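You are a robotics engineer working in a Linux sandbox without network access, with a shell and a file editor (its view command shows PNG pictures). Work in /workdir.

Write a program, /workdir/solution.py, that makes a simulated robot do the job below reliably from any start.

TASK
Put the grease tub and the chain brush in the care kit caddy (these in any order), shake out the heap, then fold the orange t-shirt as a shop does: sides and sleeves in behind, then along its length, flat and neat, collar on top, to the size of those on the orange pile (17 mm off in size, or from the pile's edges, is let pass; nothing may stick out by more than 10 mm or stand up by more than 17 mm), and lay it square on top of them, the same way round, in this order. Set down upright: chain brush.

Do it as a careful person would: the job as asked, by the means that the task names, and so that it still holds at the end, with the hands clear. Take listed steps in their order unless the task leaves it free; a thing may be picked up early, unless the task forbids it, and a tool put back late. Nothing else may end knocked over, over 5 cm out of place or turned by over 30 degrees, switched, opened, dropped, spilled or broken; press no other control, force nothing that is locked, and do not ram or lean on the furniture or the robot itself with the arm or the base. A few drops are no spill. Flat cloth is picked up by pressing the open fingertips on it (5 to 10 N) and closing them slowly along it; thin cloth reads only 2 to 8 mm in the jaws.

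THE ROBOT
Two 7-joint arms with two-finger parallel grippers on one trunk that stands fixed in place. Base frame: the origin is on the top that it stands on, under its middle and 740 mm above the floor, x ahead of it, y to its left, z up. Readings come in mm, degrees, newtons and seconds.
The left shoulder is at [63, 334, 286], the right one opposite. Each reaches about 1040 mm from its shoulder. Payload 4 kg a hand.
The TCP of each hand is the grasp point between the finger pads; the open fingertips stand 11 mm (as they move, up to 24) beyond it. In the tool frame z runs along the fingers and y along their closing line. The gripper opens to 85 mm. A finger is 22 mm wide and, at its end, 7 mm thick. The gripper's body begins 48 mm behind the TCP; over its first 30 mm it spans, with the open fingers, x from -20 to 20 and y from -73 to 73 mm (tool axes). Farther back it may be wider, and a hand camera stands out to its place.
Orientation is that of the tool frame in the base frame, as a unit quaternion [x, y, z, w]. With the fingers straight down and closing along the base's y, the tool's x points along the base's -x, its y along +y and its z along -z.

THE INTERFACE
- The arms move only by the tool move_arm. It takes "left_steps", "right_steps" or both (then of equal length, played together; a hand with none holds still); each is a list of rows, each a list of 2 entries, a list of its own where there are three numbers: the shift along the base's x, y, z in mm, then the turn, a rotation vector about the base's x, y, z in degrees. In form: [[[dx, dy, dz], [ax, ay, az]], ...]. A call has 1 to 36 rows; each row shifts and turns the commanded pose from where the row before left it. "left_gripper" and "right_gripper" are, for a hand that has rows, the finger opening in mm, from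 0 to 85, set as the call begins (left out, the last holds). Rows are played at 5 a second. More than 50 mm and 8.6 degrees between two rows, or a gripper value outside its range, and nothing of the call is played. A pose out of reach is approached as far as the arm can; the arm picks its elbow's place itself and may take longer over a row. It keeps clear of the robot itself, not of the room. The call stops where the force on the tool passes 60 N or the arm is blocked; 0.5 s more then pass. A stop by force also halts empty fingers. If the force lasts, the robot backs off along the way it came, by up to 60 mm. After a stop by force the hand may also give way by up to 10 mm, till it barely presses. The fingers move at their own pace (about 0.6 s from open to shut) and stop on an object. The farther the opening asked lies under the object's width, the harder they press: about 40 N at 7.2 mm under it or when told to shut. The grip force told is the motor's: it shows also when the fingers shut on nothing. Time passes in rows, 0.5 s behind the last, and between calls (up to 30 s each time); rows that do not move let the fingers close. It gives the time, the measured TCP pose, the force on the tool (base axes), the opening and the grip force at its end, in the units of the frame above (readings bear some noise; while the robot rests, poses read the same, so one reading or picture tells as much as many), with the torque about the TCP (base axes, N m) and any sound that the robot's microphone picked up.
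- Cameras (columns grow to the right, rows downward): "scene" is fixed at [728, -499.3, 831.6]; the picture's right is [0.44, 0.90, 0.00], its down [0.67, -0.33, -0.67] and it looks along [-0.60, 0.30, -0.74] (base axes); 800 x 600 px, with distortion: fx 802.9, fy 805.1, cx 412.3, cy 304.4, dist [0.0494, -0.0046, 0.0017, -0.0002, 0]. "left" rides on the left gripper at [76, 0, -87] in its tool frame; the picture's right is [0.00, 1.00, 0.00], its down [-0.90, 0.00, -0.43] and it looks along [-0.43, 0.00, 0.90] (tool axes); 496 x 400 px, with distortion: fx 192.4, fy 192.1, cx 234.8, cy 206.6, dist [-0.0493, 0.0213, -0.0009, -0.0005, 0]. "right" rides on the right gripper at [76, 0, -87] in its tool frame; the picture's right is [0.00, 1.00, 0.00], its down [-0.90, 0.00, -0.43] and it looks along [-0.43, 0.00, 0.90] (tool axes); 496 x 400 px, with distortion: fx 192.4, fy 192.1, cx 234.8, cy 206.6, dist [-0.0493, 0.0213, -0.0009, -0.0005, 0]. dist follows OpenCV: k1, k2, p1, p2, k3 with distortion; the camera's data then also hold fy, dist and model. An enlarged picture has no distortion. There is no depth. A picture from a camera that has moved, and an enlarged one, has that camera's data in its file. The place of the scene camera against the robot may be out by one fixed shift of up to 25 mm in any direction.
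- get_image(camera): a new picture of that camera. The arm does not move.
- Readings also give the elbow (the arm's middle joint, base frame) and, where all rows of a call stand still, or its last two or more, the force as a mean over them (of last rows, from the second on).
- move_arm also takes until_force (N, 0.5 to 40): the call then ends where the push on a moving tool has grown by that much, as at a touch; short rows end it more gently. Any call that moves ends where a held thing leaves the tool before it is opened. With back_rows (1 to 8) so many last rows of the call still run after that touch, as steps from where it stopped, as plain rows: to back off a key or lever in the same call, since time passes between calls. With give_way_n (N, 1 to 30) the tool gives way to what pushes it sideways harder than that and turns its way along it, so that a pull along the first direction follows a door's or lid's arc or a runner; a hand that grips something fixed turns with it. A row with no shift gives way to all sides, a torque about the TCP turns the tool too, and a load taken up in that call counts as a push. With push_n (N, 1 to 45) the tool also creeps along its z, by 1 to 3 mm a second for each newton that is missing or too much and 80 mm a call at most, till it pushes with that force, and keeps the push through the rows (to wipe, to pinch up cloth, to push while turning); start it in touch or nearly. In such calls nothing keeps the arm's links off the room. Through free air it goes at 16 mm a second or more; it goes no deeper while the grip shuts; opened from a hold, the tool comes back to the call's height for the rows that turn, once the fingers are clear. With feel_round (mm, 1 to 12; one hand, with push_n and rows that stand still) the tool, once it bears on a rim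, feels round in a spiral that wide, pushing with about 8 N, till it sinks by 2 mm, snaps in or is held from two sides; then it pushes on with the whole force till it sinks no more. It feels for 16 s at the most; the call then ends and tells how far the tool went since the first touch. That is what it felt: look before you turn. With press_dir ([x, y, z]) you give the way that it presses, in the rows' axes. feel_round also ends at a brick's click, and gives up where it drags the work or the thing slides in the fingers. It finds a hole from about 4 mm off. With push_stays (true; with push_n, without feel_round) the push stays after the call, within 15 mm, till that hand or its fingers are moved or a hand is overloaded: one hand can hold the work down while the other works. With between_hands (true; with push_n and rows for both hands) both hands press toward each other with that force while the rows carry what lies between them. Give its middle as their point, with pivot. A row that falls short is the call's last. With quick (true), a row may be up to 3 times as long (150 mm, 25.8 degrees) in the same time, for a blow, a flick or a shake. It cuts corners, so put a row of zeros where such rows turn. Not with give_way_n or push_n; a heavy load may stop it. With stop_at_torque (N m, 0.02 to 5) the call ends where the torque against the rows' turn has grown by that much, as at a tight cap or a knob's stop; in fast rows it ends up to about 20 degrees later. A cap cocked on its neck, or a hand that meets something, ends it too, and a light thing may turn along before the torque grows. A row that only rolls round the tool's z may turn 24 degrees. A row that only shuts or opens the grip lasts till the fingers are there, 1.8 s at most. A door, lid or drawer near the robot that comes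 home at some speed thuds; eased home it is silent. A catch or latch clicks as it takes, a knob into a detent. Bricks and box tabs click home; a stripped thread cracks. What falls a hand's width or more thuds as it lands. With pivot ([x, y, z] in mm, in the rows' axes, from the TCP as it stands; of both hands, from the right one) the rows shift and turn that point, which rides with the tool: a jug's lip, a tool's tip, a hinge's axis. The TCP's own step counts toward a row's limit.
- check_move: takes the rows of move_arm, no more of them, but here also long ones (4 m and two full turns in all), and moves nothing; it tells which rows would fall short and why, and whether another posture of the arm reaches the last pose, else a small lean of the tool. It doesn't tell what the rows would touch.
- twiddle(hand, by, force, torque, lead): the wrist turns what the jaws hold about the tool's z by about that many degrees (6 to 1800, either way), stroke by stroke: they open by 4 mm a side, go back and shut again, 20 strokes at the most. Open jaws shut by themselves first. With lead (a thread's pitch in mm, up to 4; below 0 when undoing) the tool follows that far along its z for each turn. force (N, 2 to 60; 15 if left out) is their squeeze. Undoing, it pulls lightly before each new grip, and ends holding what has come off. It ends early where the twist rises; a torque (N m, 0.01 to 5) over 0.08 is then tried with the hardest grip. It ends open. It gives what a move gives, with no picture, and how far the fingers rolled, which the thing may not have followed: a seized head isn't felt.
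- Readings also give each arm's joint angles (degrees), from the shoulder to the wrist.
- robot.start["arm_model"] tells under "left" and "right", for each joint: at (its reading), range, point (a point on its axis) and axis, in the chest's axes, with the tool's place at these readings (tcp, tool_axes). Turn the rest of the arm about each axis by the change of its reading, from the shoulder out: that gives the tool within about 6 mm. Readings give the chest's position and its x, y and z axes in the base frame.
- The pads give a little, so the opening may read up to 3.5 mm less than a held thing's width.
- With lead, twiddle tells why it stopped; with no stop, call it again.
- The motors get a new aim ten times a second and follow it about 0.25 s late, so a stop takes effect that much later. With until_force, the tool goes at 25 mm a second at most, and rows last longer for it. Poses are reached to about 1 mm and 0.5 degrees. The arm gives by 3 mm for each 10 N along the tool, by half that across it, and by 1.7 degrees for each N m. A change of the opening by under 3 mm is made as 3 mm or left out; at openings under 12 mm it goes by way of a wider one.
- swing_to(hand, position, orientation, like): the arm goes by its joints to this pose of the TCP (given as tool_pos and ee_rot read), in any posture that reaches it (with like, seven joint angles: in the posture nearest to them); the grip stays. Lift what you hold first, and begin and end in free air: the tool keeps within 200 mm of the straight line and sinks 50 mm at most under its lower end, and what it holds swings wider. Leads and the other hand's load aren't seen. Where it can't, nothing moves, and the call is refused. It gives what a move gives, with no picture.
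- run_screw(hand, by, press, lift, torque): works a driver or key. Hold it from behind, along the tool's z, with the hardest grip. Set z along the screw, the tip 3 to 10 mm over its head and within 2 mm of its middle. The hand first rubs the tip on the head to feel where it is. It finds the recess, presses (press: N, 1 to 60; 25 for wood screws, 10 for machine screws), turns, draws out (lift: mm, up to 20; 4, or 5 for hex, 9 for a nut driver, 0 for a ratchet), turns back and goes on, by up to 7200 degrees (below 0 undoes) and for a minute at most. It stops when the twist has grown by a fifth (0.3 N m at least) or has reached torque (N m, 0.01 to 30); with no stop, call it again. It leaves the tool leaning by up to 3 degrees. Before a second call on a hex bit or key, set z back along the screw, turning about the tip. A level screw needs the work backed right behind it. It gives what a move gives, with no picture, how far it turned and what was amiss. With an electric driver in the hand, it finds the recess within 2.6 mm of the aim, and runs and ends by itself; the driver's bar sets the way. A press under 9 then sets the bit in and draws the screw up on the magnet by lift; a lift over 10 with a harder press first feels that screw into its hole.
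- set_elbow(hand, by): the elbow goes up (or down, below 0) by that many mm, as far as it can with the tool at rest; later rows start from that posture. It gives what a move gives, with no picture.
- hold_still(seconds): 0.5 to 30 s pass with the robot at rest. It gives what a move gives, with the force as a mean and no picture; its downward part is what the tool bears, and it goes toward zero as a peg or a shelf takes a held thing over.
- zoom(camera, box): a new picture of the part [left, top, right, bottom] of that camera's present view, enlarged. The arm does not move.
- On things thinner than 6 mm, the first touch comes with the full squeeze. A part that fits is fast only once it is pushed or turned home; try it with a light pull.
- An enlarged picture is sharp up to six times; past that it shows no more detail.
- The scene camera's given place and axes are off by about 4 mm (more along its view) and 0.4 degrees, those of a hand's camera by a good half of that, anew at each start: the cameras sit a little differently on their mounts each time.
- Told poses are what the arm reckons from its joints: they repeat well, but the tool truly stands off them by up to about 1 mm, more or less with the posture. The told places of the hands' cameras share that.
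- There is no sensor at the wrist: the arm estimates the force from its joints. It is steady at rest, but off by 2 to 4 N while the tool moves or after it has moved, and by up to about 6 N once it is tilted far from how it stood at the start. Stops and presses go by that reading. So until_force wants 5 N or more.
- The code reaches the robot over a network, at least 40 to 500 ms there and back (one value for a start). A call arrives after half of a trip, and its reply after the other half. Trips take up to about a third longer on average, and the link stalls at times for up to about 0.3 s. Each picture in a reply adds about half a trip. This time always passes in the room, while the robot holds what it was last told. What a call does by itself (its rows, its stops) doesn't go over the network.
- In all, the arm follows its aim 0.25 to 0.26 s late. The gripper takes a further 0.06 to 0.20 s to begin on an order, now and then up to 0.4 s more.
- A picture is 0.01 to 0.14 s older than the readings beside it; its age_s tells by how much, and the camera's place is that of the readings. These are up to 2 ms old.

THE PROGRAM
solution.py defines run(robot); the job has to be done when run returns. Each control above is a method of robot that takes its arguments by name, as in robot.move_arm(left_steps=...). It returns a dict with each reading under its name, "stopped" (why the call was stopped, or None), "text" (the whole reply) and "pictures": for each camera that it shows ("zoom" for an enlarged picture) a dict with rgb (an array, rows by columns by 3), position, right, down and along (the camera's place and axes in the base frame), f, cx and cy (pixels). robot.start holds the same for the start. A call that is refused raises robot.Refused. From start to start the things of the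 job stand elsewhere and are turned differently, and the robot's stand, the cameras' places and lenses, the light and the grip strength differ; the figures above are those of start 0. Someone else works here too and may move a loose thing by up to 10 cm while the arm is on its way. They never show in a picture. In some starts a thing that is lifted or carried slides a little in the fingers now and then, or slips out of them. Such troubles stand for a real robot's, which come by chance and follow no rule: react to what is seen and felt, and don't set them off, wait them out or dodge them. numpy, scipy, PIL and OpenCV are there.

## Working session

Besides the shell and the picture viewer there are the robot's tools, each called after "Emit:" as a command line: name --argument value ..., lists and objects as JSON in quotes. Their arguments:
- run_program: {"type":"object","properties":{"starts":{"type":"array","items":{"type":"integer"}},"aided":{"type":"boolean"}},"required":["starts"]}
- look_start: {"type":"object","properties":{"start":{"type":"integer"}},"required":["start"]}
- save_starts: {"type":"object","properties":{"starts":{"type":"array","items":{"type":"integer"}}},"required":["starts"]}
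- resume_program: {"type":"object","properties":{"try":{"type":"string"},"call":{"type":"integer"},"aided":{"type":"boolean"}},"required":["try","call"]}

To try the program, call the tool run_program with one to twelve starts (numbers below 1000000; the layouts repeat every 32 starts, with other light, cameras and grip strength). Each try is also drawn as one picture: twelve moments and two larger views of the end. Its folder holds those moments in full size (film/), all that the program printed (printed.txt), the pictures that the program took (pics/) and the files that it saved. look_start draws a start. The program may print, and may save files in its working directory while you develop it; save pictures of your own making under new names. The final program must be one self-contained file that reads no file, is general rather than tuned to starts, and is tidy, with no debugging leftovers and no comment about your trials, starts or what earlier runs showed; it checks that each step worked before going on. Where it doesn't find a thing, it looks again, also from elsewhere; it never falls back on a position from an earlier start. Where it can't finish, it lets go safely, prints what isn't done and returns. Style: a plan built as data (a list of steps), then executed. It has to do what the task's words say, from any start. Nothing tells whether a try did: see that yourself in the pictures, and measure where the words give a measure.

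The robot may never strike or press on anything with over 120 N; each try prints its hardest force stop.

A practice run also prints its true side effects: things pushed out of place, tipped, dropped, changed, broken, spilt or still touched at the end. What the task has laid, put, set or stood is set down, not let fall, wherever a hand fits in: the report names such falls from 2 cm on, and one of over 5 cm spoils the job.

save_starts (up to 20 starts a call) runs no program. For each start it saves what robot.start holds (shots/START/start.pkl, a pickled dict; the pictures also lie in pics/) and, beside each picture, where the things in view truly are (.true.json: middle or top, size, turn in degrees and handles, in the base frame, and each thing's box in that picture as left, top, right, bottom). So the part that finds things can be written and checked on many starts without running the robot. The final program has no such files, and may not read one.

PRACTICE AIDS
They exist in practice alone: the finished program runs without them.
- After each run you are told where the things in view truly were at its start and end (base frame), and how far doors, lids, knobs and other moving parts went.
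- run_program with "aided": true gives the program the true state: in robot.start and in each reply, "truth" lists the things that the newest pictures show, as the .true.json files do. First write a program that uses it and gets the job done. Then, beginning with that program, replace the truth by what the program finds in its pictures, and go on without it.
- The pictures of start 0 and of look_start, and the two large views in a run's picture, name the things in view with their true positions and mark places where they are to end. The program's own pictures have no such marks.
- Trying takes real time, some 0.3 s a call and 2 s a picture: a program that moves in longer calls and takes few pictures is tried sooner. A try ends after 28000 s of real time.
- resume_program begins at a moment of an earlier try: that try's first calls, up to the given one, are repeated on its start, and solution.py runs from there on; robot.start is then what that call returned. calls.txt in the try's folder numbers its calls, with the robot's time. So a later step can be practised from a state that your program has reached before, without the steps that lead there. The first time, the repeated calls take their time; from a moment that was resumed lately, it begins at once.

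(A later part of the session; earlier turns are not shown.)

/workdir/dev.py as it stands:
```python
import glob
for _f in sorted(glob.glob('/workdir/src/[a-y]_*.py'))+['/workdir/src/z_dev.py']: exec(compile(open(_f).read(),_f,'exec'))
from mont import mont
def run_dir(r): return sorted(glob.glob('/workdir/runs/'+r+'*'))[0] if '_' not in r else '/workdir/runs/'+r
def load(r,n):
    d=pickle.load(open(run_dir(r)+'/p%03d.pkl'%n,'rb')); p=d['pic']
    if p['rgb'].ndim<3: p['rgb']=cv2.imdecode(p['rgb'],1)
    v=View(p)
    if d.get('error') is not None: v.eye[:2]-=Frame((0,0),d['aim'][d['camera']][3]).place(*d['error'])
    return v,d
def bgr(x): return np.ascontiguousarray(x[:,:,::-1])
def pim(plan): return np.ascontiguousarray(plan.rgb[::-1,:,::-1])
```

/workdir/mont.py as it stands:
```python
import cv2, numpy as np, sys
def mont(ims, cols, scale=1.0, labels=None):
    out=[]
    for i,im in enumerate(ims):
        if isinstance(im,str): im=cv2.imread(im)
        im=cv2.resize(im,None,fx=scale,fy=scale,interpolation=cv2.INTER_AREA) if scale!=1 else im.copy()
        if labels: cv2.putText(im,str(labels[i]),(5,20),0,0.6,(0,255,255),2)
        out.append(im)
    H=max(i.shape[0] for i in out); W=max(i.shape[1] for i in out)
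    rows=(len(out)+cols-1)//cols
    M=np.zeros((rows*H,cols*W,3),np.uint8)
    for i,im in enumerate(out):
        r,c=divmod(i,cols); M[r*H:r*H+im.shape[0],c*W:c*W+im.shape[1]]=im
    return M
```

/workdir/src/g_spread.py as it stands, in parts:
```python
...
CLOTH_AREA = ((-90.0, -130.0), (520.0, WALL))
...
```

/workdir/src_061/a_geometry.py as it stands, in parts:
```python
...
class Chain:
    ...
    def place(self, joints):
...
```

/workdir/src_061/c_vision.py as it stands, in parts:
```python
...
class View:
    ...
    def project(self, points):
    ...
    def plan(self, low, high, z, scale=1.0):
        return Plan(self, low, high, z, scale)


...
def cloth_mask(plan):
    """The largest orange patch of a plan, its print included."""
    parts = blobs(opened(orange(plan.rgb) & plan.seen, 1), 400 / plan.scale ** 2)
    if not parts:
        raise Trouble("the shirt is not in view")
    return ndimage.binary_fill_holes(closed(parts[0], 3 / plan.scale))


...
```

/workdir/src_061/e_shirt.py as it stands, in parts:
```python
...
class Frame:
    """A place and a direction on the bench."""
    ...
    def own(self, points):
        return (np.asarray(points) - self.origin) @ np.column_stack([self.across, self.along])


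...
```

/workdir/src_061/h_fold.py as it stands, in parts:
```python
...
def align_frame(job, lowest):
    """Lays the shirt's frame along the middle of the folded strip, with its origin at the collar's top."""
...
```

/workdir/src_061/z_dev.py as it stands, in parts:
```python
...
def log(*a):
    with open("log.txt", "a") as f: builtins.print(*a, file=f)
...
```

View /workdir/v/b.png

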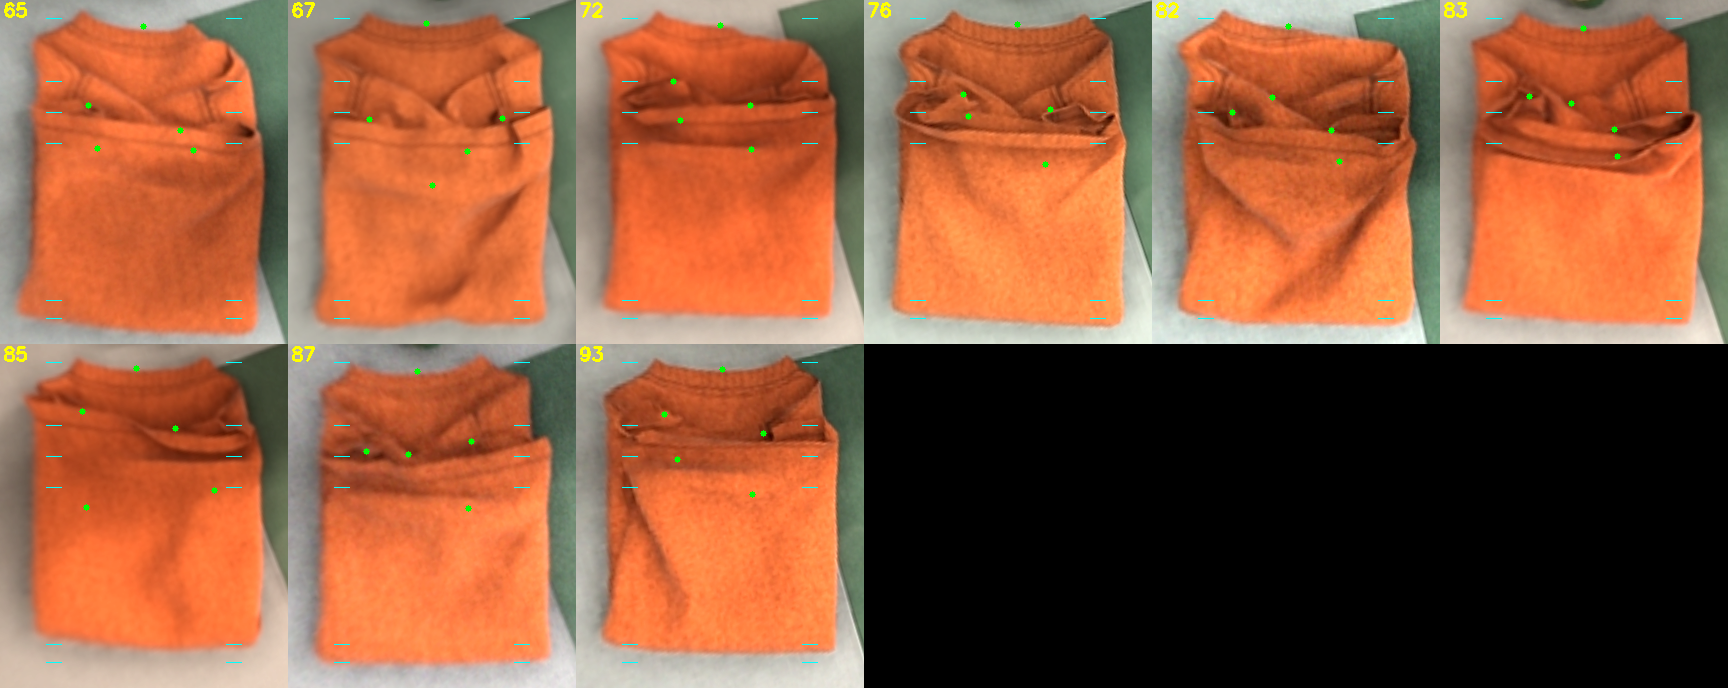

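View /workdir/v/a.png

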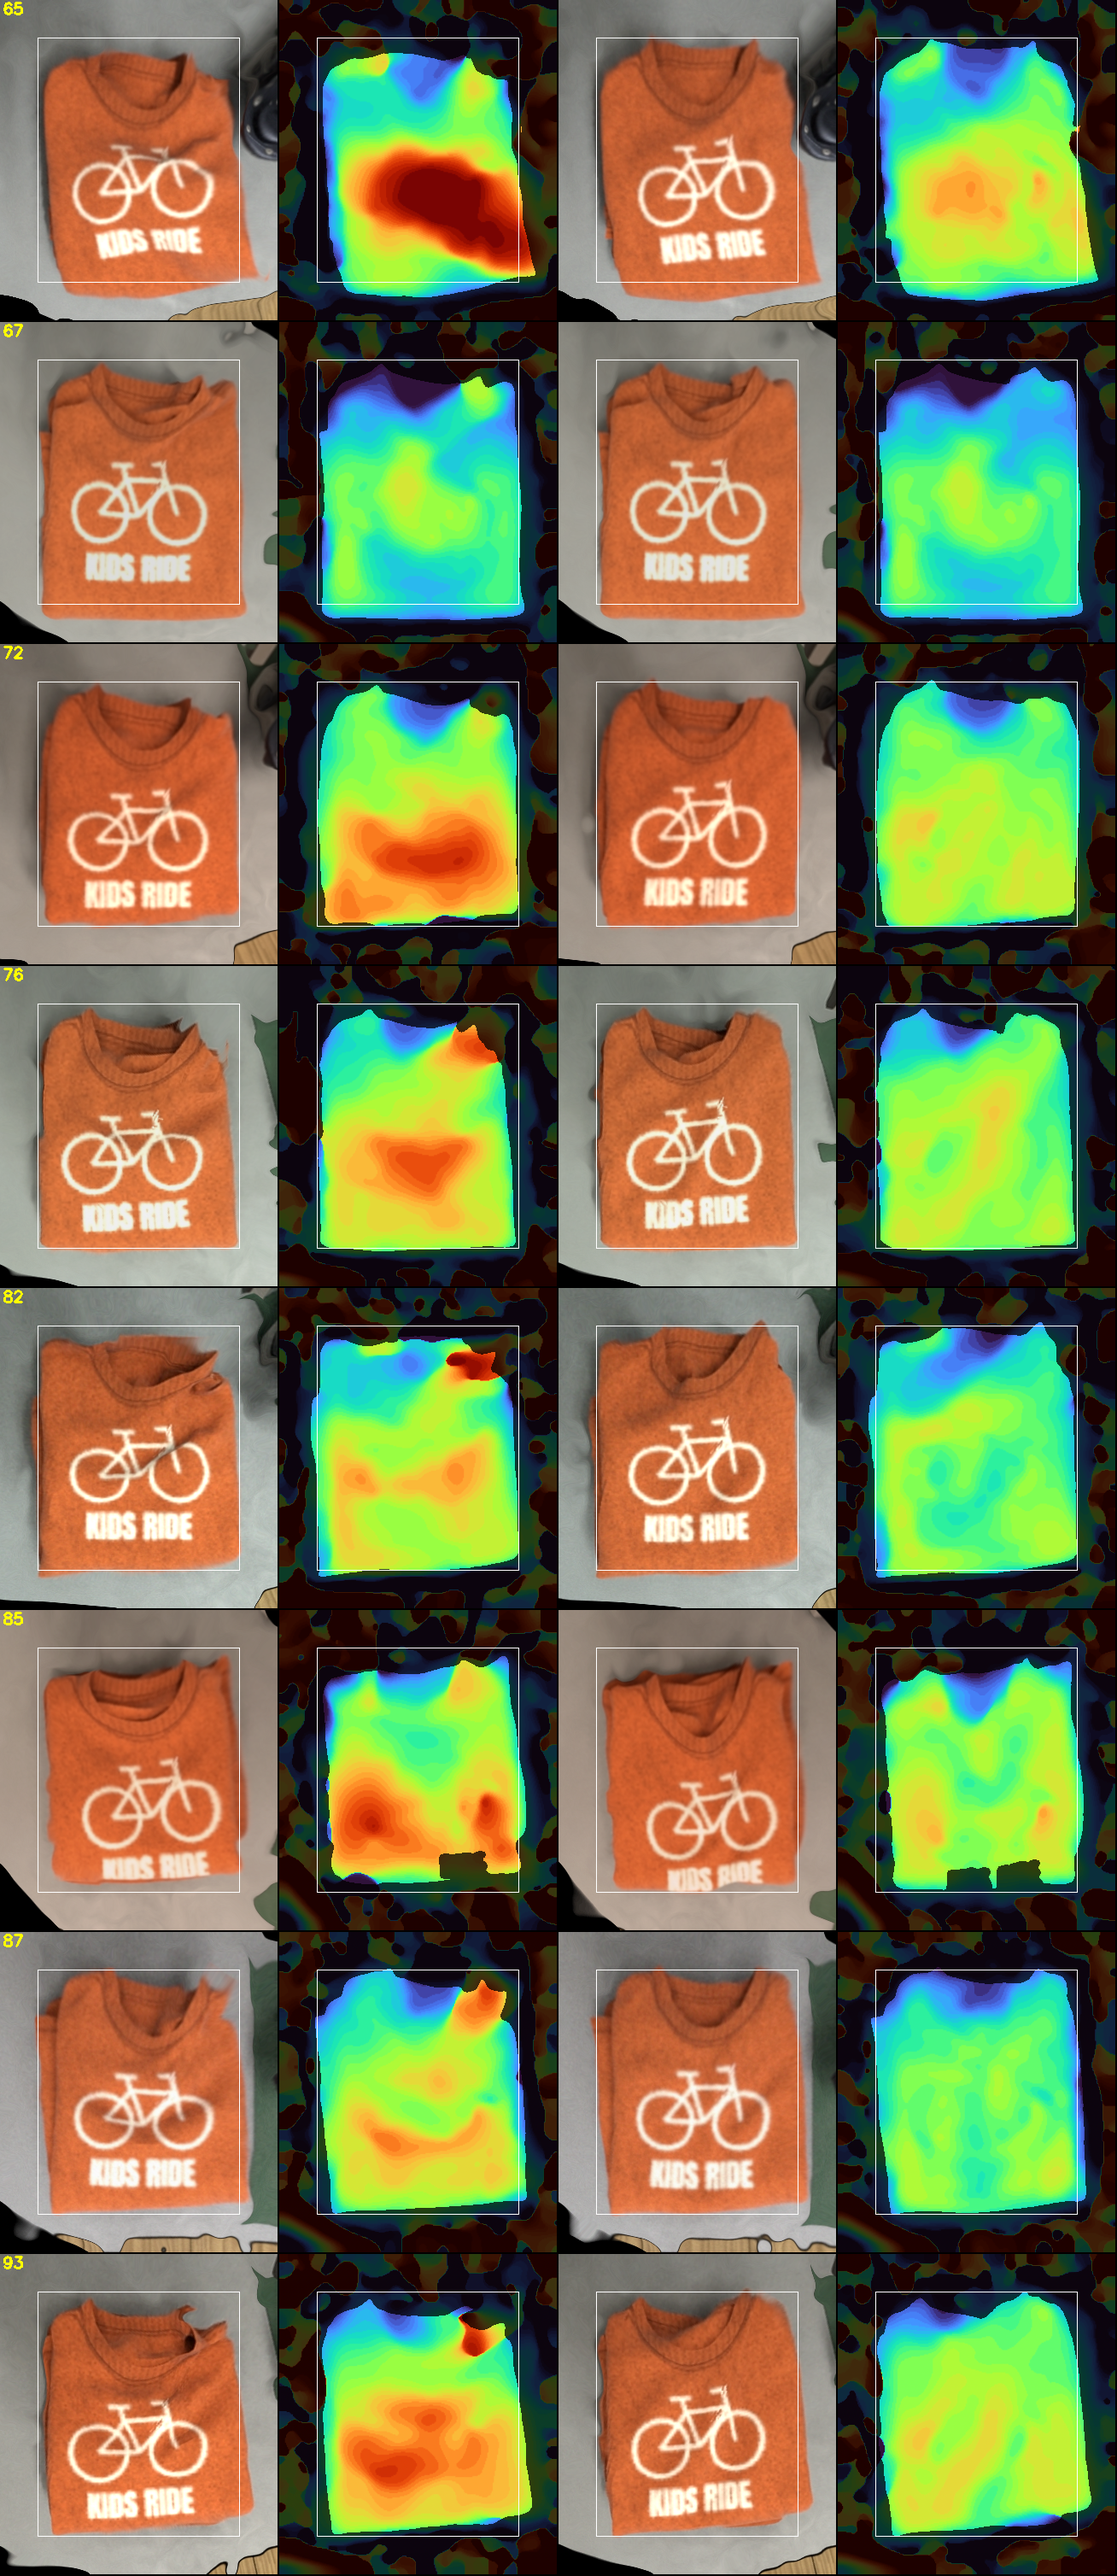

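```bash
cd /workdir; cat fin.py | head -30; for r in 057 059 060; do python3 fin.py $r 2>/dev/null | grep -v TROUBLE | cut -c1-140; done; grep -h "^shoulders" runs/06[01]*/log.txt | cut -c1-80 | head -0
```

```text
"fin.py RUN [scale]: outline of the laid shirt against the true pile, before and after the pats"
from dev import *
import sys,re
run_=sys.argv[1]; sc=float(sys.argv[2]) if len(sys.argv)>2 else 1.0
def truth(r,n,f):
    for m in range(n,0,-1):
        ts=[t for t in load(r,m)[1]['truth'] or [] if f(t)]
        if ts: return max(ts,key=lambda t:t['centre'][2])
ims=[]
for d in sorted(glob.glob('runs/%s_start*'%run_),key=lambda d:int(d.split('start')[1])):
    r=d[5:]; L=open(d+'/log.txt').read(); P=[int(x) for x in re.findall(r'^PILE (\d+)',L,re.M)]
    if not P: print(r,*re.findall('TROUBLE.*',L)); continue
    out=[]
    for n in (P[0],P[-1]):
        t=truth(r,n,lambda t:t['name'].startswith('folded')); F=Frame((BENCH.T@t['centre'])[:2],135+t['yaw']); vs=[load(r,n+k)[0] for k in (0,2,4)]
        X,Y=np.meshgrid(np.arange(125,-125,-1.),np.arange(140,-140,-1.)); G=F.place(X,Y); H=relief(vs,G,np.arange(58,124,1.5)); Z=np.maximum(ndimage.gaussian_filter(H,3),70)
        def ortho(v):
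            px=v.project(np.dstack([G,Z])).astype(np.float32); return cv2.remap(cv2.GaussianBlur(v.rgb,(0,0),0.4),px[...,0],px[...,1],cv2.INTER_LINEAR)
        im=ortho(vs[0]); col=ndimage.binary_fill_holes(closed(orange(im),9))
        m=blobs(opened(ndimage.binary_fill_holes(col&((H>73)|(Y>50)&(abs(X)<45)&(H>64))),4),100)[0]
        xs=[np.nanmedian(f(np.where(m,X,np.nan)[60:220],1)) for f in (np.nanmin,np.nanmax)]; fold=np.nanmedian(np.nanmin(np.where(m,Y,np.nan)[:,65:185],0))
        s=truth(r,n+4,lambda t:t['name']=='orange t-shirt'); C=F.own(np.array([BENCH.T@c for c in s['own_corners']+[s['neck']]])[:,:2])
        out.append('x %4d..%3d (%4d..%3d) y %4d(%4d)..%3d len %d top %d med %d neck %3d,%3d hem %3d %3d'%(*xs,X[m].min(),X[m].max(),fold,Y[m].min(),Y[m].max(),Y[m].max()-Y[m].min(),s['top_z']-62,np.median(H[m])-62,*C[4],C[0,1],C[1,1]))
    print(r[9:].rjust(3),re.findall(r' L \d+',L)[-1],re.findall(r'layers (.*)',L)[-1],out[0][out[0].index('y '):out[0].index(' med')],'->',out[1])
    im=bgr(im); im=np.clip(im*200./np.median(im[...,2][m]),0,255).astype(np.uint8)
    for c in cv2.findContours(m.astype(np.uint8),cv2.RETR_LIST,cv2.CHAIN_APPROX_NONE)[0]: im[c[::4,0,1],c[::4,0,0]]=(255,255,0)
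    cv2.rectangle(im,(30,25),(219,254),(255,255,255),1); im=cv2.resize(im,None,fx=1/sc,fy=1/sc,interpolation=cv2.INTER_AREA); cv2.putText(im,r[9:],(3,16),0,0.6,(0,255,255),2); ims.append(im)
n=6; ims+=[ims[0]*0]*(-len(ims)%n)
cv2.imwrite('v/a.png',np.vstack([np.hstack(ims[i:i+n]) for i in range(0,len(ims),n)]))
  2  L 237 5.5 6.7 y -103(-104)..113 len 217 top 45 -> x  -92.. 96 ( -98..101) y -104(-107)..113 len 220 top 40 med 27 neck  -4, 93 hem  85 
  3  L 238 6.7 4.9 y  -87( -93)..129 len 222 top 47 -> x  -91.. 98 ( -92.. 99) y  -89( -96)..130 len 226 top 33 med 27 neck   4,120 hem  73 
  4  L 223 6.5 7.2 y -101(-115).. 94 len 209 top 45 -> x  -92.. 92 (-103.. 95) y -104(-121).. 94 len 215 top 33 med 24 neck  -4, 84 hem  69 
  9  L 232 7.6 7.6 y -104(-106)..104 len 210 top 47 -> x  -84.. 96 ( -86.. 99) y -107(-109)..108 len 217 top 37 med 23 neck -15,106 hem  75 
 13  L 234 6.6 6.6 y -121(-123).. 97 len 220 top 41 -> x  -89.. 86 ( -91.. 96) y -126(-128).. 94 len 222 top 32 med 24 neck -27, 90 hem  47 
 16  L 232 6.9 7.5 y  -89( -93)..118 len 211 top 42 -> x  -91..107 ( -94..125) y  -91( -94)..119 len 213 top 42 med 18 neck  31,102 hem  67 
 18  L 225 9.2 8.8 y -105(-109)..115 len 224 top 52 -> x  -93.. 91 ( -96.. 95) y -109(-111)..113 len 224 top 32 med 21 neck -20,102 hem  78 
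 20  L 224 8.1 8.8 y -106(-107).. 93 len 200 top 47 -> x  -87.. 88 ( -89.. 94) y  -87(-108).. 96 len 204 top 33 med 20 neck  -6, 91 hem  89 
 27  L 224 7.1 7.5 y -105(-108)..101 len 209 top 54 -> x  -85.. 91 ( -91.. 96) y  -97(-106).. 92 len 198 top 35 med 26 neck -13, 75 hem  77 
 31  L 225 7.6 8.4 y -109(-111)..101 len 212 top 47 -> x  -86.. 87 ( -92.. 93) y  -88(-107).. 95 len 202 top 35 med 26 neck -30, 90 hem  73 
  1  L 257 2.1 7.6 y -110(-116).. 92 len 208 top 63 -> x -105.. 86 (-113.. 88) y -108(-116).. 95 len 211 top 40 med 26 neck -34, 59 hem  82 
  4  L 243 6.8 7.2 y -114(-115)..103 len 218 top 60 -> x  -88.. 92 ( -90.. 93) y -119(-121)..110 len 231 top 34 med 23 neck -11,105 hem  49 
  5  L 256 5.9 6.4 y -125(-139).. 99 len 238 top 47 -> x  -72.. 93 ( -87..104) y -126(-139)..101 len 240 top 47 med 23 neck -30, 73 hem  37 
  8  L 248 4.8 7.8 y -139(-139)..107 len 246 top 45 -> x  -97.. 74 (-107.. 80) y -139(-139).. 94 len 233 top 38 med 20 neck  -6, 97 hem -32 
 11  L 252 7.3 7.3 y -113(-115)..128 len 243 top 40 -> x  -82.. 96 ( -86..102) y -115(-117)..134 len 251 top 28 med 18 neck   9,121 hem  62 
 13  L 253 4.9 7.3 y -117(-127)..110 len 237 top 55 -> x  -91.. 80 (-104.. 86) y -127(-139)..109 len 248 top 40 med 26 neck -27,107 hem -28 
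 19  L 251 5.5 8.8 y -113(-124)..105 len 229 top 54 -> x  -88.. 73 ( -92.. 83) y -121(-126)..124 len 250 top 40 med 23 neck  -7,122 hem  -4 
 21  L 253 7.7 7.3 y   17( -58)..140 len 198 top 54 -> x -124..-39 (-124.. 28) y   17( -63)..123 len 186 top 32 med 21 neck -36,131 hem  48 
 23  L 245 7.1 6.3 y  -71( -76)..140 len 216 top 60 -> x  -95.. 80 (-102.. 84) y  -78( -89)..140 len 229 top 40 med 20 neck  -8, 63 hem 134 
  0  L 223 8.4 8.0 y  -94( -99)..110 len 209 top 48 -> x  -84.. 93 ( -88.. 95) y -101(-104)..115 len 219 top 32 med 24 neck  -7, 98 hem  98 
  6  L 220 7.2 6.0 y -100(-103)..108 len 211 top 41 -> x  -88.. 90 ( -92.. 92) y -102(-115)..108 len 223 top 38 med 20 neck   3, 80 hem  89 
 14  L 217 7.9 4.3 y  -94( -96)..111 len 207 top 51 -> x  -94.. 95 (-103.. 97) y -103(-107)..113 len 220 top 32 med 24 neck  -1, 89 hem 100 
 16  L 220 7.5 7.2 y  -97(-101)..110 len 211 top 45 -> x  -85.. 96 ( -98..101) y  -90(-111)..105 len 216 top 34 med 21 neck  12, 91 hem  91 
 21  L 219 6.6 6.6 y -125(-139)..104 len 243 top 76 -> x -124.. 65 (-124.. 71) y -110(-117)..117 len 234 top 41 med 21 neck -132,-15 hem  96
 23  L 220 4.8 8.8 y -103(-109)..108 len 217 top 51 -> x  -88.. 76 ( -94.. 82) y -109(-110)..116 len 226 top 34 med 21 neck -29,104 hem  67 
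 25  L 215 6.3 6.6 y  -97(-100)..113 len 213 top 54 -> x  -98.. 89 (-103.. 95) y  -98(-102)..113 len 215 top 34 med 23 neck -24, 72 hem  98 
 26  L 229 6.8 8.4 y  -99(-102)..115 len 217 top 40 -> x  -88.. 91 ( -91.. 94) y -104(-107)..106 len 213 top 32 med 18 neck   8,103 hem  71 
 30  L 217 4.6 8.7 y -102(-104)..105 len 209 top 50 -> x -105.. 76 (-111.. 79) y -102(-106)..113 len 219 top 34 med 23 neck  -4, 94 hem  78 
```

```bash
cd /workdir; cat pk.py
```

```text
"pk.py RUN scale: face-down packages in their aligned frames"
from dev import *
import sys,re
run_,sc=sys.argv[1],float(sys.argv[2])
class J: pass
ims=[]
for d in sorted(glob.glob('runs/%s_start*'%run_),key=lambda d:int(d.split('start')[1])):
    L=open(d+'/log.txt').read(); S=[eval(l.replace('np.float64','')) for l in open(d+'/states.txt')]
    pics={m[0]:int(m[1]) for m in re.findall(r'== (.*) call \d+ pic (\d+)',L)}; st={s['name']:s for s in S}; name='lift the folded shirt'
    if name not in pics: continue
    v,dd=load(d[5:],pics[name]); j=J(); j.shirt=Frame(*st[name]['shirt']); plan=v.plan(np.add(CLOTH_AREA[0],[-60,0]),CLOTH_AREA[1],12); j.sight=plan,cloth_mask(plan); align_frame(j,-200); F=j.shirt
    X,Y=np.meshgrid(np.arange(115,-115,-sc),np.arange(15,-260,-sc)); px=v.project(np.dstack([F.place(X,Y),np.interp(-Y,[20,45,200,230],[8,26,26,14])])).astype(np.float32)
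    im=bgr(cv2.remap(cv2.GaussianBlur(v.rgb,(0,0),0.3*sc),px[...,0],px[...,1],cv2.INTER_LINEAR)); im=np.clip(im*200./np.median(im[...,2]),0,255).astype(np.uint8)
    p=lambda x,y:(int((115-x)/sc),int((15-y)/sc))
    for y in (0,-50,-75,-100,-225,-240):
        for x in (-72,72): cv2.line(im,p(x-6,y),p(x+6,y),(255,255,0),1)
    t=[t for t in dd['truth'] or [] if t['name']=='orange t-shirt']
    if t:
        C=F.own(np.array([BENCH.T@c for c in t[0]['own_corners']+[t[0]['neck']]])[:,:2])
        for c in C: cv2.circle(im,p(*c),3,(0,255,0),-1)
    cv2.putText(im,d.split('start')[1],(3,16),0,0.6,(0,255,255),2); ims.append(im)
n=6; ims+=[ims[0]*0]*(-len(ims)%n)
cv2.imwrite('v/a.png',np.vstack([np.hstack(ims[i:i+n]) for i in range(0,len(ims),n)]))
```

```bash
cd /workdir; cat > pk2.py <<'E'
"pk2.py scale run_start...: upper part of face-down packages with the pinch"
from dev import *
import sys,re
sc=float(sys.argv[1])
class J: pass
ims=[]
for r in sys.argv[2:]:
    d='runs/'+r.replace('_','_start')
    L=open(d+'/log.txt').read(); S=[eval(l.replace('np.float64','')) for l in open(d+'/states.txt')]
    pics={m[0]:int(m[1]) for m in re.findall(r'== (.*) call \d+ pic (\d+)',L)}; st={s['name']:s for s in S}; name='lift the folded shirt'
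    v,dd=load(d[5:],pics[name]); j=J(); j.shirt=Frame(*st[name]['shirt']); plan=v.plan(np.add(CLOTH_AREA[0],[-60,0]),CLOTH_AREA[1],12); j.sight=plan,cloth_mask(plan); align_frame(j,-200); F=j.shirt
    X,Y=np.meshgrid(np.arange(110,-110,-sc),np.arange(10,-135,-sc)); px=v.project(np.dstack([F.place(X,Y),np.interp(-Y,[20,45,200,230],[8,26,26,14])])).astype(np.float32)
    im=bgr(cv2.remap(cv2.GaussianBlur(v.rgb,(0,0),0.3*sc),px[...,0],px[...,1],cv2.INTER_LINEAR)); im=np.clip(im*200./np.median(im[...,2]),0,255).astype(np.uint8)
    p=lambda x,y:(int((110-x)/sc),int((10-y)/sc))
    T=L[L.rindex('== '+name):]
    for h in 'lr':
        R=[(eval(m[0]),float(m[1])) for m in re.findall(r'#\d+ %s +\d+ r *\d+ t[\d.]+ (\[.*?\]) e[\d.]+ F \[.*?\] gap ([\d.]+)'%h,T)]
        q,g=[x for x in R if x[0][2]<22][0]; c=F.own(q[:2])
        for s in (1,-1): cv2.line(im,p(c[0]-11,c[1]+s*g/2),p(c[0]+11,c[1]+s*g/2),(255,255,0),1)
    cv2.putText(im,r+' '+' '.join(re.findall(r'layers (.*)',L)[-1:]),(3,im.shape[0]-6),0,0.55,(0,255,255),2); ims.append(im)
n=6; ims+=[ims[0]*0]*(-len(ims)%n)
cv2.imwrite('v/a.png',np.vstack([np.hstack(ims[i:i+n]) for i in range(0,len(ims),n)]))
E
python3 pk2.py 0.8 060_23 060_30 061_65 061_83 061_85 061_93 057_2 059_8 059_13 059_19 060_14 057_3 061_67 061_72 061_76 061_82 061_87 060_26
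```

```text
/workdir/pk2.py:13: RuntimeWarning: divide by zero encountered in divide
  im=bgr(cv2.remap(cv2.GaussianBlur(v.rgb,(0,0),0.3*sc),px[...,0],px[...,1],cv2.INTER_LINEAR)); im=np.clip(im*200./np.median(im[...,2]),0,255).astype(np.uint8)
/workdir/pk2.py:13: RuntimeWarning: invalid value encountered in divide
  im=bgr(cv2.remap(cv2.GaussianBlur(v.rgb,(0,0),0.3*sc),px[...,0],px[...,1],cv2.INTER_LINEAR)); im=np.clip(im*200./np.median(im[...,2]),0,255).astype(np.uint8)
/workdir/pk2.py:13: RuntimeWarning: invalid value encountered in cast
  im=bgr(cv2.remap(cv2.GaussianBlur(v.rgb,(0,0),0.3*sc),px[...,0],px[...,1],cv2.INTER_LINEAR)); im=np.clip(im*200./np.median(im[...,2]),0,255).astype(np.uint8)
Traceback (most recent call last):
  File "/workdir/pk2.py", line 11, in <module>
    v,dd=load(d[5:],pics[name]); j=J(); j.shirt=Frame(*st[name]['shirt']); plan=v.plan(np.add(CLOTH_AREA[0],[-60,0]),CLOTH_AREA[1],12); j.sight=plan,cloth_mask(plan); align_frame(j,-200); F=j.shirt
                                                                                                                                                                       ~~~~~~~~~~~^^^^^^^^
  File "/workdir/src/h_fold.py", line 31, in align_frame
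    slope, offset = np.polyfit(rows, [side_edges(own, y).mean() for y in rows], 1)
                                      ~~~~~~~~~~^^^^^^^^
  File "/workdir/src/h_fold.py", line 24, in side_edges
    raise Spoilt("the shirt's outline is not where it should be")
dev.Spoilt: the shirt's outline is not where it should be
```

View /workdir/v/a.png

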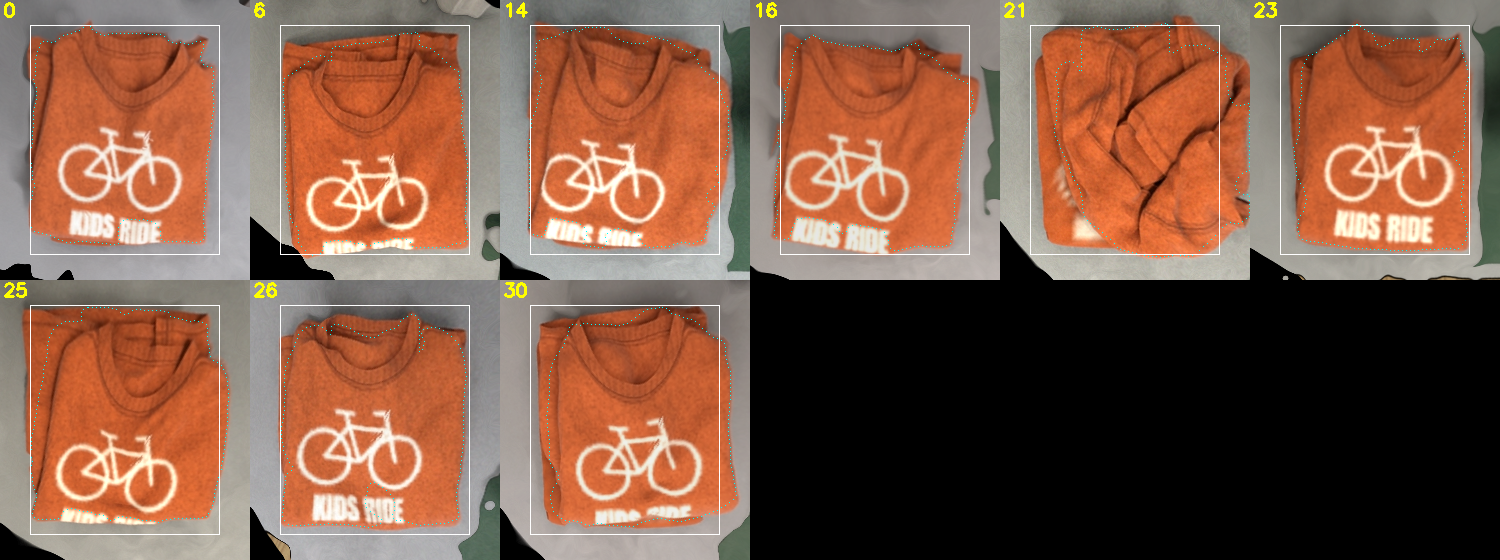

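```bash
cd /workdir; python3 - <<'E'
s=open('pk2.py').read()
s=s.replace("for r in sys.argv[2:]:\n","def one(r):\n").replace("n=6; ims","for r in sys.argv[2:]:\n    try: one(r)\n    except Exception as e: print(r,repr(e)[:40])\nn=6; ims")
open('pk2.py','w').write(s)
E
python3 pk2.py 0.8 060_23 060_30 061_65 061_83 061_85 061_93 059_8 059_13 059_19 060_14 061_67 061_72 061_76 061_82 061_87 060_26 060_0 060_25 2>/dev/null
```

```text
059_8 Spoilt("the shirt's outline is not where
059_13 Trouble('the shirt is not in view')
059_19 Spoilt("the shirt's outline is not where
```

View /workdir/v/a.png

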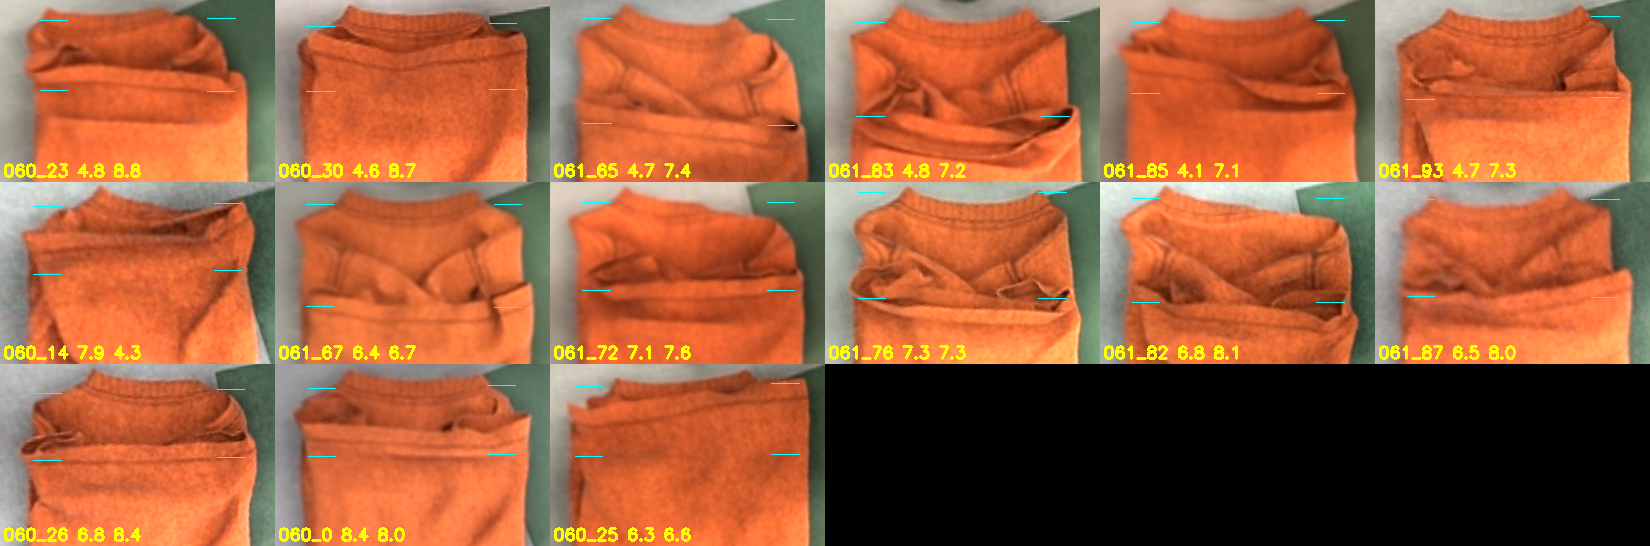

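```bash
cd /workdir; for d in 053_start0 057_start16; do grep -B6 -A2 -m1 "left the tool" runs/$d/log.txt | grep -vE "pic|swing" | cut -c1-110; python3 - $d <<'E'
import pickle,glob,sys
last={}
for f in sorted(glob.glob('runs/%s/p0*.pkl'%sys.argv[1]))[:22]:
    for t in pickle.load(open(f,'rb'))['truth'] or []:
        if t['name'] in('chain brush','grease tub') and last.get(t['name'])!=t['centre']: print(f[-8:],t['name'],t['centre'],t['tilt']); last[t['name']]=t['centre']
E
done; grep -h "^hover" runs/05[3-9]*/log.txt runs/06*/log.txt | sed 's/\[/[ /' | awk '{print $3,$7}' | sort | uniq -c; python3 -c "
import json;[print(t) for t in json.load(open('shots/0/pics/000_scene.true.json')) if 'caddy' in t['name'] or 'goal' in str(t)]" 2>&1 | cut -c1-600
```

```text
#22 r  2 r  3 t48.6 [360, -62, 85, -95, -6, -23] e0.5 F [2, 1, 2] gap 39.5  sw0 q 21 21 1 133 4 48 -163 
hover chain brush [351. -93.  12. -95.  -6. -23.] [ 3.8 -4.1]
#24 r 17 r  4 t52.8 [355, -98, 12, -95, -6, -23] e0.4 F [2, 1, 3] gap 39.5 {'until_force': 7} sw4 q 24 34 9 14
#25 r  3 r  2 t54.7 [355, -98, 12, -95, -6, -23] e0.5 F [2, 1, 4] gap 19.9  sw4 q 24 35 9 143 1 25 -156 
   > stopped in row 7 (right hand): the held thing left the tool; the commanded pose is now the measured one
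#26 r  7 r  3 t56.6 [473, -143, 47, -95, -7, -23] e1.0 F [-2, 1, 4] gap 12.7  sw7 q 5 29 17 134 12 35 -139 
TROUBLE stopped in row 7 (right hand): the held thing left the tool; the commanded pose is now the measured on
p001.pkl grease tub [244.0, -254.0, 19.0] 0
p001.pkl chain brush [182.0, -317.0, 18.0] 0
p004.pkl grease tub [317.0, -428.0, 23.0] 0
p007.pkl chain brush [208.0, -393.0, 22.0] 0
p010.pkl grease tub [315.0, -427.0, 23.0] 0
p010.pkl chain brush [234.0, -430.0, 22.0] 0
#8 r  2 r  1 t20.7 [373, 15, 192, 75, -4, -7] e0.9 F [1, 0, -2] gap 60.0  sw-1 q 0 3 -19 122 0 62 10 
#9 r  2 r  1 t21.8 [368, 4, 104, 75, -4, -7] e0.9 F [-1, 0, -2] gap 60.3  sw-6 q 0 13 -21 134 6 41 3 
hover grease tub [362.  -6.  24.  75.  -4.  -7.] [ 0.7 -2.4]
#11 r 17 r  2 t25.9 [362, -8, 23, 75, -4, -7] e1.0 F [1, 0, -2] gap 60.0 {'until_force': 7} sw-7 q 7 27 -13 14
#12 r  3 r  1 t27.4 [362, -9, 23, 75, -4, -7] e0.9 F [1, -1, -2] gap 40.8  sw-7 q 7 27 -13 142 15 19 -5 TIGHT 
   > stopped in row 9 (right hand): the held thing left the tool; the commanded pose is now the measured one
#13 r  9 r  2 t29.8 [533, -80, 57, 75, -4, -7] e1.6 F [2, -1, -1] gap 33.6  sw-6 q -26 25 -13 128 17 35 29 TIG
#14 r  2 r  0 t30.8 [533, -79, 58, 75, -4, -7] e0.4 F [2, -1, -2] gap 33.6  sw-6 q -26 25 -13 128 17 35 29 
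p001.pkl grease tub [251.0, -258.0, 19.0] 0
p001.pkl chain brush [195.0, -305.0, 18.0] 0
p004.pkl grease tub [316.0, -412.0, 23.0] 0
p007.pkl chain brush [239.0, -437.0, 22.0] 0
     55 brush 12.
      3 brush 18.
      9 brush 24.
     37 tub 12.
      5 tub 18.
     22 tub 24.
Traceback (most recent call last):
  File "<string>", line 2, in <module>
    import json;[print(t) for t in json.load(open('shots/0/pics/000_scene.true.json')) if 'caddy' in t['name'] or 'goal' in str(t)]
                                                                                                     ~^^^^^^^^
TypeError: string indices must be integers, not 'str'
```

```bash
cd /workdir; python3 - <<'E'
from dev import *
ims=[]
for r,n in (('061_start83',16),('061_start83',13)):
    v,d=load(r,n); p=v.plan((370,-200),(680,90),20,0.7); ims.append(bgr(p.rgb)[::-1])
cv2.imwrite('v/a.png',np.hstack(ims))
E
```

```text
(no output)
```

View /workdir/v/a.png

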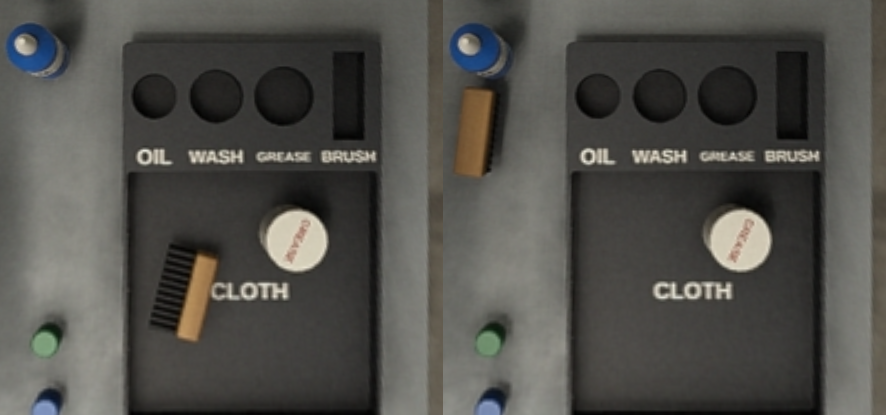

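```bash
cd /workdir; for d in 059_start5 055_start5 060_start29 056_start17; do awk '/== open the heap/{c++} c==1' runs/$d/log.txt | grep -E "^#[0-9]+ [lr] " | sed -E 's/r *[0-9]+ t[0-9.]+//; s/ e[0-9.]+ F [^g]*/ /' | grep -B2 -m1 "gap 3[34]" | cut -c1-110; done; diff <(sed -n '/^def open_heap/,/^def shake_by_sl/p' src_059/g_spread.py) <(sed -n '/^def open_heap/,/^def shake_by_sl/p' src/g_spread.py); sed -n 1,30p fake.py | cut -c1-160
```

```text
#15 l  7  [124, 293, 13, -25, 7, 4] gap 4.8  sw-4 q 54 29 10 138 -19 5 44 
#15 r  7  [226, 384, 100, 83, -12, 21] gap 40.5  sw-6 q 35 35 -10 100 -15 24 7 
#16 r  5  [227, 384, 4, 83, -5, 17] gap 34.3  sw-1 q 46 45 -1 100 -10 16 0 TIGHT {'wall': (9, 2), 'other arm':
#53 l  7  [123, 291, 12, -21, 3, 2] gap 4.4  sw-4 q 51 30 10 135 -18 11 41 
#53 r  7  [227, 384, 100, 83, -17, 16] gap 39.6  sw-11 q 28 38 -16 95 -13 32 8 TIGHT {'wall': (8, 7)}
#54 r  5  [227, 384, 7, 83, -12, 21] gap 34.3  sw-11 q 32 46 -14 103 -12 10 8 TIGHT {'wall': (7, 0)}
#22 l  7  [124, 258, 12, 1, 7, 4] gap 4.0  sw-4 q 60 30 9 138 0 5 -8 
#22 r  7  [186, 381, 101, 105, -17, 17] gap 40.3  sw-19 q 25 40 -29 96 3 28 11 
#23 r  5  [188, 381, 7, 105, -17, 17] gap 34.9  sw-20 q 27 49 -25 100 6 15 12 
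#14 l  7  [258, 261, 11, -6, 7, 4] gap 4.1  sw-1 q 52 38 3 113 6 22 -5 
#14 r  7  [330, 379, 100, 99, -17, 17] gap 40.3  sw-26 q 5 44 -37 92 8 36 17 
#15 r  5  [331, 380, 6, 100, -17, 17] gap 34.4  sw-27 q 7 53 -33 95 11 24 18 
16c16,17
<     take_edges(arms, {"right": (*tip, right_yaw)}, {"right": -tip_out}, 34, 2.0)
---
>     right_yaw = level_yaw(arms, "right", tip, right_yaw)
>     take_edges(arms, {"right": (*tip, right_yaw)}, {"right": -0.3 * tip_out}, 34, 2.0)
exec(open('/workdir/piles_true.py').read())
class Fake(Arms):
    def __init__(self,aim,sw):
        self.chain={h:Chain(h,DEV_MODEL[h]) for h in HANDS}; self.things=np.zeros((0,7)); self.aim={h:np.array(aim[h],float) for h in HANDS}
        self.J={h:self.chain[h].posture(self.aim[h],sw[h]) for h in HANDS}; self.g={h:6 for h in HANDS}; self.worst={}; self.calls=0; self.maxj={h:np.zeros(7) f
    def joints(self,h): return self.J[h]
    def gap(self,h): return self.g[h]
    def measured(self,h): return self.aim[h].copy()
    def note(self):
        sw={h:self.chain[h].swivel(self.J[h]) for h in HANDS}
        for h in HANDS:
            c=clearances(h,self.aim[h],self.g[h],sw[h],self.things,self.other_arm(h)); self.maxj[h]=np.maximum(self.maxj[h],abs(self.J[h]))
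            for k,v in c.items():
                if v[0]<self.worst.get(h[0]+'.'+k,(12,))[0]: self.worst[h[0]+'.'+k]=(int(v[0]),self.aim[h].round().astype(int).tolist(),int(sw[h]))
    def go(self,paths,step=STEP,grip=None,**o):
        ch=self.cut({h:np.atleast_2d(p) for h,p in paths.items()},step); self.calls+=1
        for h in ch:
            if grip is not None: self.g[h]=grip
        for i in range(1,len(next(iter(ch.values())))):
            for h in ch: self.J[h]=self.chain[h].follow(self.J[h],self.aim[h],[ch[h][i]])[0]; self.aim[h]=ch[h][i].copy()
            self.note()
    def swing(self,h,q,swivel=0.): self.aim[h]=np.array(q,float); self.J[h]=self.chain[h].posture(self.aim[h],swivel); self.calls+=1; self.note()
    def set_elbow(self,h,s): self.swing(h,self.aim[h],s)
class J: pass
if __name__=='__main__':
  import sys
  for s,p in sorted(PILES.items(),key=lambda i:i[1].origin[1]):
    if sys.argv[1:] and str(s) not in sys.argv[1:]: continue
    job=J(); M=Frame((200,190),168); st=abreast(M,130,60); job.shirt=M; job.width=130
    job.arms=A=Fake({h:[*st[h],0,0] for h in HANDS},{'left':0,'right':-50}); job.pile=p; t=time.time(); L=[]
```

```bash
cd /workdir; for d in runs/061_start*; do grep -q "^shoulders" $d/log.txt || continue; echo $d $(awk '/== fold the shirt along/{c=1} c' $d/log.txt | grep -E "^fold |^grips" | sed -E 's/^fold //; s/\.0//g; s/widths.*//; s/left/\nl/; s/right/r/' | tr -d '\n') $(grep -o " L [0-9]*" $d/log.txt) | cut -c15-; done; for d in runs/06[01]_start*; do awk '/== shake the shirt by its hem/{c++} c==1' $d/log.txt | grep -E "^#[0-9]+ [lr] " | grep -oE "gap [0-9.]+" | awk '$2<10{n++; if(n==3||n==4)printf "%s ",$2}'; echo -n "| "; done
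```

```text
65 grips [[75, -429], [-74, -423]] l -265 top -8r -260 top -11l -264 top -7r -259 top -11l -261 top -6r -258 top -11 L 249
67 grips [[75, -423], [-75, -427]] l -266 top -10r -259 top -7l -260 top -9r -259 top -7 L 246
72 grips [[77, -428], [-74, -429]] l -265 top -13r -266 top -11l -260 top -12r -261 top -10l -257 top -11r -260 top -11 L 237
76 grips [[75, -427], [-75, -428]] l -269 top -9r -262 top -8l -262 top -7r -259 top -7l -260 top -6r -257 top -7 L 242
82 grips [[74, -424], [-72, -415]] l -256 top -14r -263 top -15l -255 top -14r -263 top -16l -253 top -15r -260 top -16 L 244
83 grips [[76, -431], [-76, -430]] l -264 top -8r -262 top -8l -259 top -7r -260 top -8 L 242
85 grips [[75, -432], [-70, -430]] l -279 top -10r -265 top -18l -273 top -8r -263 top -17l -254 top -6r -254 top -17 L 229
87 grips [[73, -430], [-77, -425]] l -265 top -14r -261 top -8l -258 top -13r -257 top -8 L 240
93 grips [[76, -431], [-74, -430]] l -272 top -18r -272 top -14l -261 top -15r -261 top -12l -260 top -15r -257 top -12 L 232
1.5 1.5 | 1.6 1.6 | 1.5 2.1 | 1.6 1.6 | 1.5 1.5 | 2.1 2.1 | 1.7 2.1 | 1.8 2.1 | 1.5 2.1 | 2.5 3.2 | 1.5 1.9 | 2.1 2.1 | 1.6 1.9 | 1.6 1.6 | 1.6 2.4 | 2.8 2.8 | 1.7 1.7 | 1.8 2.1 | 1.6 2.7 | 1.6 1.6 | 1.6 2.0 | 2.0 2.0 | 1.5 1.5 | 1.6 1.6 | 
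```

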